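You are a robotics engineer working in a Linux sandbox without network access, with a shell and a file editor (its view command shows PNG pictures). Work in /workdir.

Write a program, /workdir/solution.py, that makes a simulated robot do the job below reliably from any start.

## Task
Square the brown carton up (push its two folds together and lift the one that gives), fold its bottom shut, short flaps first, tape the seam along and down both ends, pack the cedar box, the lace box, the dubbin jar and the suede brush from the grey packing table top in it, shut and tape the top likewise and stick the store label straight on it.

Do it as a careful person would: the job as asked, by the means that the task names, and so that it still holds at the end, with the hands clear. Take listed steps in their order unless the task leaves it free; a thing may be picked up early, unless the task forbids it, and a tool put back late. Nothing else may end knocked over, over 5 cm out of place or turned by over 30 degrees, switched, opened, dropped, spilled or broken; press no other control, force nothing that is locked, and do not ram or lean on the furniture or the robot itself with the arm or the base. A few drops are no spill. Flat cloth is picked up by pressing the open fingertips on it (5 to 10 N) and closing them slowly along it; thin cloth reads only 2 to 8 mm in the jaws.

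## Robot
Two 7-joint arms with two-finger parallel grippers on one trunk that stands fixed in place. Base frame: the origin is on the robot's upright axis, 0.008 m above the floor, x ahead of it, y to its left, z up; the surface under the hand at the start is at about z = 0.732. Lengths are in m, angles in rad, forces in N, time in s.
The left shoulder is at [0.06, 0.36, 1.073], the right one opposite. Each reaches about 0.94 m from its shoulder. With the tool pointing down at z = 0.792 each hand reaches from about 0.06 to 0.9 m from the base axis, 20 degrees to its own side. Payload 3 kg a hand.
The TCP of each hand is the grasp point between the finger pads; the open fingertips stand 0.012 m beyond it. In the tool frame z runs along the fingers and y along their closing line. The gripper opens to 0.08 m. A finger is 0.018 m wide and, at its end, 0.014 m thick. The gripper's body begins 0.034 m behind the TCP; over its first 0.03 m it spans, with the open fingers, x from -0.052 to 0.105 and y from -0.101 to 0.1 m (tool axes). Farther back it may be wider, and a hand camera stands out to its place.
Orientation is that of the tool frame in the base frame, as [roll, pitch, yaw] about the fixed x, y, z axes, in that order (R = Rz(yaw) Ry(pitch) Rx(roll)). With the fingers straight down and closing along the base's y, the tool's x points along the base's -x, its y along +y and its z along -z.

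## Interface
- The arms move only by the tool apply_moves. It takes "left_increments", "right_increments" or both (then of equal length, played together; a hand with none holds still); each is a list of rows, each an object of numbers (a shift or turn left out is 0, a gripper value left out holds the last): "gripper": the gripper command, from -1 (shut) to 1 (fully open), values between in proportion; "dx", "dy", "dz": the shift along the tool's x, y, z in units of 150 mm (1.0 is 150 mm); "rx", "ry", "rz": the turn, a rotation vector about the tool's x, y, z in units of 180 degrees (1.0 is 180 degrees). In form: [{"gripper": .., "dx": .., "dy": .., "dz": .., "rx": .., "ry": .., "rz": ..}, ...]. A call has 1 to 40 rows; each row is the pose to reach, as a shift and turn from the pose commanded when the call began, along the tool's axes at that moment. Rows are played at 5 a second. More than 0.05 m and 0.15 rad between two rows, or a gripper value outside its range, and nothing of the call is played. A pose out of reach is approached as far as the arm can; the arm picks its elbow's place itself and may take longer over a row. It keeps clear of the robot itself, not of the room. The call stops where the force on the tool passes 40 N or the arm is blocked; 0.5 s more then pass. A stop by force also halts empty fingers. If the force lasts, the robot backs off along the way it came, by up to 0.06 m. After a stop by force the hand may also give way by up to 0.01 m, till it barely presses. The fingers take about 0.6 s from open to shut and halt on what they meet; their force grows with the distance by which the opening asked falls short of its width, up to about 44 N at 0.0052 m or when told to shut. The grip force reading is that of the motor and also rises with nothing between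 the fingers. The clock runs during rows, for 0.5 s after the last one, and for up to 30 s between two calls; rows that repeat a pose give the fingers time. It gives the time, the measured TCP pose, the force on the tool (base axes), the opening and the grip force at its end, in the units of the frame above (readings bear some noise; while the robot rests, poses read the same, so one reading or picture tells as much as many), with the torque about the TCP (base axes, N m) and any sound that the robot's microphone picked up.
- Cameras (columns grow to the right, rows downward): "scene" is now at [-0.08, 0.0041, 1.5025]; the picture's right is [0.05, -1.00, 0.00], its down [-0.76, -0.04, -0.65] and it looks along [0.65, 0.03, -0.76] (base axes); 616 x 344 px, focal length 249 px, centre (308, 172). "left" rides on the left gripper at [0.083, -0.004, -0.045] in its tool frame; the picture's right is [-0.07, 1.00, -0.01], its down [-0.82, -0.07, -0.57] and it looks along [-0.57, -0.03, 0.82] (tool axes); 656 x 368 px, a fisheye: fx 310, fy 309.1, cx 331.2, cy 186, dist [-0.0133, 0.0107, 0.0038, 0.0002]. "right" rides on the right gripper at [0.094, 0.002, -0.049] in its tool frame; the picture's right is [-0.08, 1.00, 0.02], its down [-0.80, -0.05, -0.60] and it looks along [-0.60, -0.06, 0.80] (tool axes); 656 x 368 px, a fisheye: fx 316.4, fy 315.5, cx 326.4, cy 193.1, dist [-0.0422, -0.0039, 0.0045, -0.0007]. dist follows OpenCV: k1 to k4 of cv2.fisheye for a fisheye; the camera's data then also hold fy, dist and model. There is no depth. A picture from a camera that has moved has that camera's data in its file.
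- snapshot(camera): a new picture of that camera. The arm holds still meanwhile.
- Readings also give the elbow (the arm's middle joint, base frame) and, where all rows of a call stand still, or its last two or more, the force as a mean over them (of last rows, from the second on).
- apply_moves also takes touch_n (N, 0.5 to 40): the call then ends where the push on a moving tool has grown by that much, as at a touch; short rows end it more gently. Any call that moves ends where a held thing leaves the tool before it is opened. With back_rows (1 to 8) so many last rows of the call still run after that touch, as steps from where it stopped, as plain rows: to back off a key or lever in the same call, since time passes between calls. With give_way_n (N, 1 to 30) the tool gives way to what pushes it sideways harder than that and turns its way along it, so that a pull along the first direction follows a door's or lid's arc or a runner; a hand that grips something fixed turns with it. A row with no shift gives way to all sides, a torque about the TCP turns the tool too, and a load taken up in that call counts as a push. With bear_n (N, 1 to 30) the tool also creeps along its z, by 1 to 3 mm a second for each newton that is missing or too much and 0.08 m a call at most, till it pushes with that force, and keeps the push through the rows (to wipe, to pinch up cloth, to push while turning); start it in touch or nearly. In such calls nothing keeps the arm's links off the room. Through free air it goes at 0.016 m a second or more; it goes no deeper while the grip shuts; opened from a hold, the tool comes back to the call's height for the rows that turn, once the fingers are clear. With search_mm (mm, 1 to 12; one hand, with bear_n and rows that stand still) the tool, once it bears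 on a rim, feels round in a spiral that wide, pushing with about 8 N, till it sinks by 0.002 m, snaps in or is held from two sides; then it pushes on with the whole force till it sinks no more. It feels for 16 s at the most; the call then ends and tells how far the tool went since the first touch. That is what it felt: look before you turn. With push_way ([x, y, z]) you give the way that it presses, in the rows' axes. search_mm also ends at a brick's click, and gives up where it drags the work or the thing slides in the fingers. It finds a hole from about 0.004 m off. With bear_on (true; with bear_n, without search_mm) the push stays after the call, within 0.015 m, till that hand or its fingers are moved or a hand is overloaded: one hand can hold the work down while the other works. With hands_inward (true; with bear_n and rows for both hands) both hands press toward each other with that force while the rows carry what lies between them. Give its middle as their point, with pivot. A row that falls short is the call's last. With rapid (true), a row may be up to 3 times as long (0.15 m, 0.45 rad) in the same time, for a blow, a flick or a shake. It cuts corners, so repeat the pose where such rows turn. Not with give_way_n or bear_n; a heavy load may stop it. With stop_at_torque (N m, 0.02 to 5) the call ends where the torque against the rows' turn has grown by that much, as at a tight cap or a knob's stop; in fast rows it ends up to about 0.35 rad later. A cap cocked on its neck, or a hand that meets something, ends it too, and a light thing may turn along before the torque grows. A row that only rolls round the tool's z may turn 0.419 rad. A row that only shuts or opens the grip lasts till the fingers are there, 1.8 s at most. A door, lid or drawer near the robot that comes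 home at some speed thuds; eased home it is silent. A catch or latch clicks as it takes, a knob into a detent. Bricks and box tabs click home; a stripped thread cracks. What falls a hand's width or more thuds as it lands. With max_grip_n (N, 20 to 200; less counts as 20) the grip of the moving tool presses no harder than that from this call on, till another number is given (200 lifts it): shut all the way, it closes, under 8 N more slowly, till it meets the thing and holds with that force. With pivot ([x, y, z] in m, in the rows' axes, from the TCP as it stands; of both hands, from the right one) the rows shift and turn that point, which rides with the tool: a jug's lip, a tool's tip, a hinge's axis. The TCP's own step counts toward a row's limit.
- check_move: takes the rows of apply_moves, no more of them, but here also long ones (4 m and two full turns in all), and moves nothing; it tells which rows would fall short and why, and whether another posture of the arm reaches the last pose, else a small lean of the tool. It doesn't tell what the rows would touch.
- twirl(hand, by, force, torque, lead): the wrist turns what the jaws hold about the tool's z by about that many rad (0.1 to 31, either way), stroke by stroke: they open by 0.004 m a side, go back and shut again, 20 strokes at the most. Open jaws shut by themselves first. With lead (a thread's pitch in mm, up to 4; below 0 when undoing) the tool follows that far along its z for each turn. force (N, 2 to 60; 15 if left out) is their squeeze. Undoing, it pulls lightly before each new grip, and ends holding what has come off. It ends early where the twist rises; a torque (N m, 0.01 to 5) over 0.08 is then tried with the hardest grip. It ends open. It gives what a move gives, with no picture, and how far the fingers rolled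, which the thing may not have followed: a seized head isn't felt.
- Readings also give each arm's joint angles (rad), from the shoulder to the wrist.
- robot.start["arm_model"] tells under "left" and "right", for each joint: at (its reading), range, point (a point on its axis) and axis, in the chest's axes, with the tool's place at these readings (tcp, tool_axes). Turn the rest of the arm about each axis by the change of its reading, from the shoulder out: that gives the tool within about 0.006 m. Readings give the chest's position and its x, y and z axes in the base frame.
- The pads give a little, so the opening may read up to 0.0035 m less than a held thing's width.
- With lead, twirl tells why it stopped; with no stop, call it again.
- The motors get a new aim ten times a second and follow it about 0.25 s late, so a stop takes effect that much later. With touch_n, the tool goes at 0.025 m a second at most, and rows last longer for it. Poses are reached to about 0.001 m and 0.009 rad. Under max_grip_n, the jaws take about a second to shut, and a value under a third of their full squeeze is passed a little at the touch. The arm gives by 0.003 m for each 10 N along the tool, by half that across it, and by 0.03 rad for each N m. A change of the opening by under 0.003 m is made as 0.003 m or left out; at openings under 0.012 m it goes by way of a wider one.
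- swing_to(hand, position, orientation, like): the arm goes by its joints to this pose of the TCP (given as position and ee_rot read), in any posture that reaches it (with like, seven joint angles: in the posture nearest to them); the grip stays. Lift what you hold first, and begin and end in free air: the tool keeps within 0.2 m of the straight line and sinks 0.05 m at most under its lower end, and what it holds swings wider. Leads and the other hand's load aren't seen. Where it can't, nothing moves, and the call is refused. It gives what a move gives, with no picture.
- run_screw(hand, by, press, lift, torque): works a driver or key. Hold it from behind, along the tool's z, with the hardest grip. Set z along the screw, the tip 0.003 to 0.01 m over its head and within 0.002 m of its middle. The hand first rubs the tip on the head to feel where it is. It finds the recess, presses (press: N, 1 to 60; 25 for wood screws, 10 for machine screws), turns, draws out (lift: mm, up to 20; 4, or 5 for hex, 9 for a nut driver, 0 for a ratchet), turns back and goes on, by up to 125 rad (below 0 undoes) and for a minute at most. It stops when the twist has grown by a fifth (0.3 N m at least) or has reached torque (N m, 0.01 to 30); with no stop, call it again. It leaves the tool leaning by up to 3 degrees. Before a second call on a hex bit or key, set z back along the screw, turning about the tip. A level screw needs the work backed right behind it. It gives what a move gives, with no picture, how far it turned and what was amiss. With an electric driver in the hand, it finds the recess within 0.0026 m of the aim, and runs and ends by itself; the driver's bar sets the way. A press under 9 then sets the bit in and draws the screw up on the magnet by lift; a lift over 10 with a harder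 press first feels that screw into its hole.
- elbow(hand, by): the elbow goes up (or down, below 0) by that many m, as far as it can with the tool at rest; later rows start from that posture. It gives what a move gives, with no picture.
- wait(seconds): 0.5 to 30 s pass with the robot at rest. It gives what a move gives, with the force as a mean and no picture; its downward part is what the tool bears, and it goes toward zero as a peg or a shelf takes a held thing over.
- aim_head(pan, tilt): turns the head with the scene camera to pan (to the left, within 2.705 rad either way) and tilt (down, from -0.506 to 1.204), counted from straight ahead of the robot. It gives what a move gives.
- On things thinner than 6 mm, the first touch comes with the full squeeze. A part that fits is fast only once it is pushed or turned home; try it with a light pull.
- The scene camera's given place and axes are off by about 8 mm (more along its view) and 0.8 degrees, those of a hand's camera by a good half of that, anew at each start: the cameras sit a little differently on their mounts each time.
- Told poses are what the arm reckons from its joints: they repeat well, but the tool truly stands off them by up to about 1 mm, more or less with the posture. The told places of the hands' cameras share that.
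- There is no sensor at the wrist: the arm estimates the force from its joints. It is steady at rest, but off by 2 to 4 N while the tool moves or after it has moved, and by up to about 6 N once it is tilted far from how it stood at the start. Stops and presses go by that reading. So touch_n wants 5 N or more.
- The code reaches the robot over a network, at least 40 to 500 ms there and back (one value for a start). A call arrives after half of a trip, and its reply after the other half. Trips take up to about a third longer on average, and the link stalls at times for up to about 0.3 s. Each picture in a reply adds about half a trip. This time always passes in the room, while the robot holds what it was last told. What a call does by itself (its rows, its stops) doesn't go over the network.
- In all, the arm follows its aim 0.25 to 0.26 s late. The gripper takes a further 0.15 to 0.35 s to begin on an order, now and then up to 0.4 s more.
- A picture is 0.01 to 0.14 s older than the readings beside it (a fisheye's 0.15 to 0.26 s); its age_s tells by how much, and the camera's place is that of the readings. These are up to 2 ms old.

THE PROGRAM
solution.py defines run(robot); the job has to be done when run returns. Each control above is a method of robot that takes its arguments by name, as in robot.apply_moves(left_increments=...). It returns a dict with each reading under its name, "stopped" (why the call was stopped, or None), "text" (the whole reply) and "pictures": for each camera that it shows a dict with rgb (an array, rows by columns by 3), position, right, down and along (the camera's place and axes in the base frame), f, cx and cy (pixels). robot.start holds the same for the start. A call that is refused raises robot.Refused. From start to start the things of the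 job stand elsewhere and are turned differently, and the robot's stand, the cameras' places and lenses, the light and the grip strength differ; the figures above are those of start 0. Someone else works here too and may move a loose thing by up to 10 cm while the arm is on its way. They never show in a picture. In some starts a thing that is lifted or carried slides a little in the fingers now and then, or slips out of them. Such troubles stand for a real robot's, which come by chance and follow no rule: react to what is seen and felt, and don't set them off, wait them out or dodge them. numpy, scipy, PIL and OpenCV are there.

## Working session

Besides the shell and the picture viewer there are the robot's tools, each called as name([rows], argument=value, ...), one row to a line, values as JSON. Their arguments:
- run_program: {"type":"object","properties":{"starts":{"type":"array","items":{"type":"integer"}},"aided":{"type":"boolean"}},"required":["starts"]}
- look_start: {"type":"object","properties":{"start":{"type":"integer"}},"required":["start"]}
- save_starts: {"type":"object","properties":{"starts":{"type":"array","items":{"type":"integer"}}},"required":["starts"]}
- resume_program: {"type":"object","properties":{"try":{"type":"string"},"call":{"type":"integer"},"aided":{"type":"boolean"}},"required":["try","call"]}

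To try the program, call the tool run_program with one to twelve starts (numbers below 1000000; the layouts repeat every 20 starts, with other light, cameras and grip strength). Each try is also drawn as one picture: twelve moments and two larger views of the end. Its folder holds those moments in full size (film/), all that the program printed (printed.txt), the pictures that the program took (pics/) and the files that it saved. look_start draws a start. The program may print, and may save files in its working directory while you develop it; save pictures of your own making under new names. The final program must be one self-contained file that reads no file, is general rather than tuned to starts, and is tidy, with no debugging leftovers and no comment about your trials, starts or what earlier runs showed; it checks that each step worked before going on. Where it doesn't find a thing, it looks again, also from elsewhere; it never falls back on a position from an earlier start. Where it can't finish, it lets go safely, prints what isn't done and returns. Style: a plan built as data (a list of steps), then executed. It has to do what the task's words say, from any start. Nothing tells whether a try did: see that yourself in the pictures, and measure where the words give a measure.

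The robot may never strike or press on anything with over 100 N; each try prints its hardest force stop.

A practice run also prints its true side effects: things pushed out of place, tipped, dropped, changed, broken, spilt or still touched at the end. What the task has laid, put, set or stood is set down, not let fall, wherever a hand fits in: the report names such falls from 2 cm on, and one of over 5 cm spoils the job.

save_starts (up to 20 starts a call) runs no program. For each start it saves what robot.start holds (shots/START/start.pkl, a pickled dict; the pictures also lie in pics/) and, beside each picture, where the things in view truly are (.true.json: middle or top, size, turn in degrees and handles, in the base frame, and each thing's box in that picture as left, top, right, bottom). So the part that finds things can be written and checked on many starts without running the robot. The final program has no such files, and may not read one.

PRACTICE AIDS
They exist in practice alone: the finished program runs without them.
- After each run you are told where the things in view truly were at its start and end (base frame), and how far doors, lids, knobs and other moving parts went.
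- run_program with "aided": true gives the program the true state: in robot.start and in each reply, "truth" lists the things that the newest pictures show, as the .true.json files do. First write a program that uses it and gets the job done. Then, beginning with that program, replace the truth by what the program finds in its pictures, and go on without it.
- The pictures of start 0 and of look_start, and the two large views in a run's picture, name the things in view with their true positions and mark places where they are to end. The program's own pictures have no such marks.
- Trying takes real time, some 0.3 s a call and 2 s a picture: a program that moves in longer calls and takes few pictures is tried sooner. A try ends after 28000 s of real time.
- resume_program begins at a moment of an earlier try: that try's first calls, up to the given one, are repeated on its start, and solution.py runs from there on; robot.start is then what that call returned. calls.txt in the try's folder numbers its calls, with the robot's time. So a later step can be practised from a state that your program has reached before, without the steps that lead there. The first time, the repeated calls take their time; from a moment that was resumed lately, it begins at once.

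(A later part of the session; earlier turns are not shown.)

resume_program(try="046_start14", call=218, aided=true)

```text
start 14: the program crashed; ended at 433 s after 34 calls; force stops 0; side effects: lace box was let fall 4 cm into its place; picture: runs/049_start14/film.png
truly, at the start (base frame, m): brown carton middle [0.674, 0.004, 0.739], turned -76.0 degrees; cedar box middle [0.731, 0.35, 0.755], turned 171.0 degrees; brown carton inside top [0.631, -0.007, 0.815], turned -76.0 degrees; lace box middle [0.765, 0.243, 0.75], turned 123.0 degrees; dubbin jar middle [0.424, 0.099, 0.759], turned -125.0 degrees; suede brush middle [0.583, 0.23, 0.753], turned -171.0 degrees; store label middle [0.383, -0.528, 0.812], turned -118.0 degrees; brown carton back bottom flap middle [0.624, -0.163, 0.748], turned to 0.0 degrees (shut 90.0, open 0.0); red tape gun middle [0.55, -0.37, 0.766], turned -44.0 degrees; brown carton back wall middle [0.71, -0.142, 0.748], turned to 178.0 degrees (shut 90.0, open 0.0); brown carton left bottom flap middle [0.583, 0.017, 0.745], turned to 0.0 degrees (shut 90.0, open 0.0); brown carton left wall middle [0.666, 0.038, 0.745], turned to 2.0 degrees (shut 90.0, open 0.0); brown carton front bottom flap middle [0.588, -0.018, 0.739], turned to 0.0 degrees (shut 90.0, open 0.0); brown carton left top flap middle [0.748, 0.058, 0.745], turned to 0.0 degrees (shut 90.0, open 0.0); brown carton back top flap middle [0.797, -0.12, 0.748], turned to 0.0 degrees (shut 90.0, open 0.0); brown carton front top flap middle [0.76, 0.025, 0.739], turned to 0.0 degrees (shut 90.0, open 0.0)
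truly, at the end (base frame, m): brown carton middle [0.559, -0.106, 0.789], turned 177.0 degrees; cedar box middle [0.564, -0.027, 0.759], turned 87.0 degrees; brown carton inside top [0.564, -0.029, 0.745], turned 177.0 degrees; lace box middle [0.761, 0.247, 0.75], turned 143.0 degrees; dubbin jar middle [0.42, 0.3, 0.759], turned -125.0 degrees; suede brush middle [0.498, -0.025, 0.76], turned 85.0 degrees; store label middle [0.383, -0.528, 0.812], turned -118.0 degrees; store box lid middle [0.976, 0.293, 0.863], turned -92.0 degrees; store box middle [0.975, 0.292, 0.805], turned -92.0 degrees; brown carton front top flap middle [0.558, -0.136, 0.863], turned to -52.9 degrees (shut 90.0, open 0.0); brown carton back top flap middle [0.564, 0.078, 0.863], turned to -52.6 degrees (shut 90.0, open 0.0); brown carton back wall middle [0.562, 0.048, 0.789], turned to 92.4 degrees (shut 90.0, open 0.0); brown carton left top flap middle [0.672, -0.036, 0.874], turned to 0.0 degrees (shut 90.0, open 0.0); red tape gun middle [0.551, -0.369, 0.766], turned -44.0 degrees; brown carton left wall middle [0.672, -0.036, 0.789], turned to 87.6 degrees (shut 90.0, open 0.0); brown carton right top flap middle [0.449, -0.023, 0.874], turned to -0.1 degrees (shut 90.0, open 0.0)
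truly, parts that move: brown carton back bottom flap turns from 90 (shut) to 0 (open) degrees: 0 at the start, -2.6 to 90.3 on the way, 90.2 at the end; brown carton back wall turns from 90 (shut) to 0 (open) degrees: 178 at the start, 48.1 to 178 on the way, 92.4 at the end; brown carton left bottom flap turns from 90 (shut) to 0 (open) degrees: 0 at the start, 0 to 119.8 on the way, 89.9 at the end; brown carton left wall turns from 90 (shut) to 0 (open) degrees: 2 at the start, 2 to 131.9 on the way, 87.6 at the end; brown carton front bottom flap turns from 90 (shut) to 0 (open) degrees: 0 at the start, 0 to 90.3 on the way, 90.2 at the end; brown carton left top flap turns from 90 (shut) to 0 (open) degrees: 0 at the start, 0 to 0 on the way, 0 at the end; brown carton back top flap turns from 90 (shut) to 0 (open) degrees: 0 at the start, -102 to 2 on the way, -52.6 at the end; brown carton front top flap turns from 90 (shut) to 0 (open) degrees: 0 at the start, -102.7 to 4.6 on the way, -52.9 at the end
suede brush 0.036
  at [ 0.  2. -1.] [-1. -0.  0.] [-0.0455  0.001   0.04  ] 0.010000000000000009
  end [-0.0585  0.0055  0.023 ] 82.0 0 [ 0.     -0.0005  0.    ] [ 0.9986 -0.0523  0.    ]
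cedar box 0.049
  at [ 1. -0. -1.] [-1.  1. -0.] [0.0035 0.0005 0.033 ] 0.009000000000000008
  end [0.0035 0.0025 0.022 ] 87.0 0 [0. 0. 0.] [ 0.9986 -0.0523  0.    ]
lace box 0.0394
  !! left stopped stopped in row 4 (left hand): the held thing left the tool; the commanded pose is now the  err [ 0.1996  0.2719 -0.0325] 1.102 
Traceback (most recent call last):
  File "solution.py", line 129, in run
    b.go(left=[(p + 0.22 * Z, R, 0), P(0, a, ts, 0.24, 0), P(0, a, ts, 0.16, 0)]); b.go(left=[P(0, a, ts, z + 0.015, 0)], step=0.012)
    ~~~~^^^^^^^^^^^^^^^^^^^^^^^^^^^^^^^^^^^^^^^^^^^^^^^^^^^^^^^^^^^^^^^^^^^^^^^^^
  File "solution.py", line 63, in go
    if o['stopped'] and 'touch_n' not in kw and s.strict: raise Stop()
                                                          ^^^^^^^^^^^^
<run_path>.Stop
```

```bash
cd /workdir && ls dev runs | head -150
```

```text
dev:
cam.py
col.py
e1.py
e10.py
e11.py
e12.py
e13.py
e14.py
e15.py
e16.py
e17.py
e18.py
e19.py
e2.py
e20.py
e21.py
e22.py
e23.py
e24.py
e25.py
e26.py
e27.py
e28.py
e2b.py
e3.py
e4.py
e5.py
e6.py
e7.py
e8.py
e9.py
flip.py
k1.py
k2.py
k3.py
k4.py
k5.py
kin.py
lay.py
lib0.py
m.py
sq.py
where.py

runs:
002_start0
003_start16
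004_start0
005_start9
006_start9
007_start9
008_start9
009_start9
010_start0
011_start0
012_start10
013_start10
014_start10
015_start10
015_start9
016_start10
017_start14
018_start14
019_start14
020_start14
021_start14
022_start14
023_start14
024_start14
025_start14
026_start14
027_start14
028_start14
029_start14
030_start14
031_start14
032_start14
033_start14
034_start14
035_start14
036_start14
037_start14
038_start14
039_start14
040_start14
041_start14
042_start14
043_start14
044_start14
045_start14
046_start14
047_start14
048_start14
049_start14
```

```bash
cd /workdir/dev && cat lib0.py && cat where.py && cat e28.py
```

```text
import numpy as np, cv2, json, pickle
from scipy.spatial.transform import Rotation as Rot, Slerp
np.set_printoptions(precision=4, suppress=True, linewidth=160)
X, Y, Z = np.eye(3)
def unit(v):
    v = np.asarray(v, float); return v / np.linalg.norm(v)
def rot(axis, deg): return Rot.from_rotvec(unit(axis) * np.radians(deg)).as_matrix()
def frame(z, y=None, x=None):
    z = unit(z)
    if y is not None:
        y = unit(np.asarray(y, float) - np.dot(y, z) * z); x = np.cross(y, z)
    else:
        x = unit(np.asarray(x, float) - np.dot(x, z) * z); y = np.cross(z, x)
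    return np.column_stack([x, y, z])
DOWN = frame(-Z, y=Y)
class Stop(Exception): pass
class Bot:
    strict = True
    def __init__(s, robot):
        s.r = robot; s.last = robot.start; s.cmd = {}; s.grip = {}; s.n = 0
        for h in ('left', 'right'): s.cmd[h] = s.pose(h)
    def pose(s, h):
        return np.array(s.last[h + '_position']), Rot.from_euler('xyz', s.last[h + '_ee_rot']).as_matrix()
    def note(s, o):
        s.last = {**s.last, **o}; return o
    def rows(s, paths, step=0.03, turn=0.12, hold=0):
        """paths: hand -> list of (p, R, grip)"""
        n = len(next(iter(paths.values())))
        cur = {h: s.cmd[h] for h in paths}; out = {h: [] for h in paths}
        for i in range(n):
            k = 1
            for h in paths:
                p, R, g = paths[h][i]; p0, R0 = cur[h]
                k = max(k, int(np.ceil(np.linalg.norm(p - p0) / step - 1e-9)), int(np.ceil(Rot.from_matrix(R0.T @ R).magnitude() / turn - 1e-9)))
            for h in paths:
                p, R, g = paths[h][i]; p0, R0 = cur[h]; rv = Rot.from_matrix(R0.T @ R).as_rotvec()
                for j in range(1, k + 1):
                    out[h].append((p0 + (p - p0) * j / k, R0 @ Rot.from_rotvec(rv * j / k).as_matrix(), g))
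                cur[h] = (p, R)
        for h in out: out[h] += [out[h][-1]] * hold
        return out
    def enc(s, h, rows):
        p0, R0 = s.cmd[h]; res = []
        for p, R, g in rows:
            d = R0.T @ (p - p0) / 0.15; r = Rot.from_matrix(R0.T @ R).as_rotvec() / np.pi
            row = dict(zip(('dx', 'dy', 'dz', 'rx', 'ry', 'rz'), map(float, [*d, *r])))
            if g is not None: row['gripper'] = float(np.clip(g / 0.04 - 1, -1, 1))
            res.append(row)
        return res
    def go(s, left=None, right=None, step=0.03, turn=0.12, hold=0, **kw):
        paths = {h: [(np.array(w[0], float), w[1], w[2] if len(w) > 2 else None) for w in p] for h, p in (('left', left), ('right', right)) if p is not None}
        rows = s.rows(paths, step, turn, hold); n = len(next(iter(rows.values()))); i = 0
        while i < n:
            j = min(n, i + 40)
            while j > i + 1 and any(Rot.from_matrix(s.cmd[h][1].T @ r[1]).magnitude() > 2.9 for h in rows for r in rows[h][i:j]): j -= 1
            o = s.note(s.r.apply_moves(**{h + '_increments': s.enc(h, rows[h][i:j]) for h in rows}, **kw))
            for h in rows:
                s.cmd[h] = rows[h][j - 1][:2]
                p, R = s.pose(h)
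                if o['stopped'] or np.linalg.norm(p - s.cmd[h][0]) > 0.025 or Rot.from_matrix(R.T @ s.cmd[h][1]).magnitude() > 0.08:
                    print('  !!', h, 'stopped', (o['stopped'] or '')[:90], 'err', p - s.cmd[h][0], round(Rot.from_matrix(R.T @ s.cmd[h][1]).magnitude(), 3), '')
                    s.cmd[h] = (p, R)
            if o['stopped'] and 'touch_n' not in kw and s.strict: raise Stop()
            if o['stopped']: break
            i = j
        return o
    def swing(s, h, p, R, like=None):
        kw = {} if like is None else {'like': list(map(float, like))}
        o = s.note(s.r.swing_to(hand=h, position=list(map(float, p)), orientation=list(map(float, Rot.from_matrix(R).as_euler('xyz'))), **kw))
        s.cmd[h] = s.pose(h); return o
    def snap(s, cam):
        return s.note(s.r.snapshot(camera=cam))['pictures'][cam]
    def show(s, tag=''):
        o = s.last
        print(f"[{tag}] t={o['time_s']}", *[f"{h[0]}: p={np.array(o[h+'_position'])} F={np.array(o[h+'_ft_force']).round(1)} w={o[h+'_gripper_width']}" for h in ('left', 'right')])
def truth(o):
    t = o['truth']
    if isinstance(t, dict): t = t.get('things', t)
    return {x['name']: x for x in t}
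def allt(b, cams=('scene',)):
    d = {}
    for c in cams:
        b.snap(c); d.update(truth(b.last))
    return d
def angles(d):
    s = ' '.join(f"{''.join(w[0] for w in k.split()[2:])}={v['now']:.0f}" for k, v in sorted(d.items()) if 'now' in v)
    c = d.get('brown carton')
    return s + (f" | carton {c['centre']} yaw {c['yaw']} tilt {c['tilt']} size {c['size']}" if c else '')

def ang(b, cams=('scene',)):
    d = allt(b, cams)
    s = ' '.join(f"{''.join(w[0] for w in k.split()[2:])}={v['now']:.0f}" for k, v in sorted(d.items()) if 'now' in v and abs(v['now']) > 0.5 and ('wall' not in k or 'left' in k))
    c = d.get('brown carton')
    return s + (f" | {c['centre']} yaw {c['yaw']:.0f} tilt {c['tilt']}" if c else '')
CAMP = {'left': np.array([0.083, -0.004, -0.045]), 'right': np.array([0.094, 0.002, -0.049])}
CAMR = {'left': np.array([[-0.07, 1, -0.01], [-0.82, -0.07, -0.57], [-0.57, -0.03, 0.82]]), 'right': np.array([[-0.08, 1, 0.02], [-0.8, -0.05, -0.6], [-0.6, -0.06, 0.8]])}
def lookpose(h, eye, at, down=Z):
    """tool pose that puts the camera at eye, looking at `at`, picture-down ~ down"""
    Rc = frame(np.asarray(at, float) - eye, y=down)
    Ct = frame(CAMR[h][2], y=CAMR[h][1])
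    R = Rc @ Ct.T
    return np.asarray(eye, float) - R @ CAMP[h], R
def cen(d, k): return np.array(d['brown carton' + (' ' + k if k else '')]['centre'])
def lean(d, deg, x): return frame(d * np.sin(np.radians(deg)) - Z * np.cos(np.radians(deg)), x=x)
def gunpose(roller, e, p, dz=0.004):
    s = np.cross(Z, e); G = rot(s, p) @ np.column_stack([e, Z, -s]); o = roller - G @ [0.141, -0.05, 0]
    return o, G, o + G @ [-0.048, -0.017, dz], G @ DOWN
def arc(H, n, a, r, off=0.0175):
    s, c = np.sin(np.radians(a)), np.cos(np.radians(a))
    return H + r * (s * n + c * Z) + off * (-c * n + s * Z)
def FF(b): return np.round(b.last['left_ft_force']), np.round(b.last['right_ft_force'])
def where(b, zt, cams=('left', 'scene')):
    d = allt(b, cams); f = d.get('brown carton'); l, r = d.get('brown carton left wall'), d.get('brown carton right wall'); w = d.get('brown carton back wall')
    if f: e = rot(Z, (f['yaw'] + 90) % 180 - 90) @ X
    else: e = rot(Z, 2.4) @ unit((np.array(l['centre']) - r['centre']) * [1, 1, 0])
    c = (np.array(l['centre']) + r['centre']) / 2 if l and r else (np.array(f['centre']) + w['centre']) / 2 if f and w else np.array(f['centre']) + 0.0767 * np.cross(Z, e) - 0.003 * e
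    c[2] = zt
    return c, e, d
def run(robot):
    b = Bot(robot); zt = 0.737
    def P(bb, a, ts, z, w, te=0.0):
        R = rot(s, -bb) @ rot(e, a) @ lean(e, 0, s); return (c + (0.074 * (R[:, 2] @ e) + te) * e + ts * s + z * Z, R, w)
    for nm, bb, a, pre, te, ts, z, off in (('suede brush', -33, 25, 17, 0, 0.017, 0.053, 0.02), ('cedar box', 0, 20, 12, 0.004, 0.013, 0.05, 0.015), ('lace box', -33, 15, 15, 0, 0.008, 0.072, 0.008), ('dubbin jar', 0, 8, 8, 0.003, 0.002, 0.083, 0)):
        c, e, d = where(b, zt); s = np.cross(Z, e); it = d[nm]; L, W, H = it['size']; x = rot(Z, it['yaw']) @ X
        if x @ [-0.7, 0.7, 0] < 0: x = -x
        if 'jar' in nm: x = s
        p = np.array(it['centre']) + off * x + (H / 2 - 0.004) * Z; x = rot(Z, 27) @ x if 'lace' in nm else x; R = lean(x, pre, x)
        b.go(left=[(p + 0.22 * Z, R, 0.075), (p + 0.04 * Z, R, 0.075)]); b.go(left=[(p, R, 0.075)], step=0.01); b.go(left=[(p, R, 0)], hold=5, max_grip_n=20); print(nm, b.last['left_gripper_width'])
        b.go(left=[(p + 0.22 * Z, R, 0), P(0, a, ts, 0.24, 0), P(0, a, ts, 0.16, 0)]); b.go(left=[P(0, a, ts, z + 0.015, 0)], step=0.012)
        b.go(left=[P(bb * k, a, ts, z + 0.015 * (1 - k * k), 0, te * k) for k in (0.25, 0.5, 0.75, 1)], step=0.005, turn=0.06, hold=1); it = allt(b, ('left',))[nm]; print('  at', *FF(b), np.array(it['centre']) - c, it['foot_top_z'][0] - zt)
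        b.go(left=[P(bb, a, ts, z, W + w, te) for w in (0.004, 0.008, 0.014)], hold=1)
        b.go(left=[P(bb * k, a, ts, z + dz, W + 0.014, te * k) for k, dz in ((1, 0.025), (0.66, 0.03), (0.33, 0.03), (0, 0.03))], step=0.01, turn=0.08)
        b.go(left=[P(0, a, ts, 0.2, 0.075)], step=0.02); c2, e2, d = where(b, zt); print('  end', np.array(d[nm]['centre']) - c2, d[nm]['yaw'], d[nm]['tilt'], c2 - c, e2)
    print(angles(d))
```

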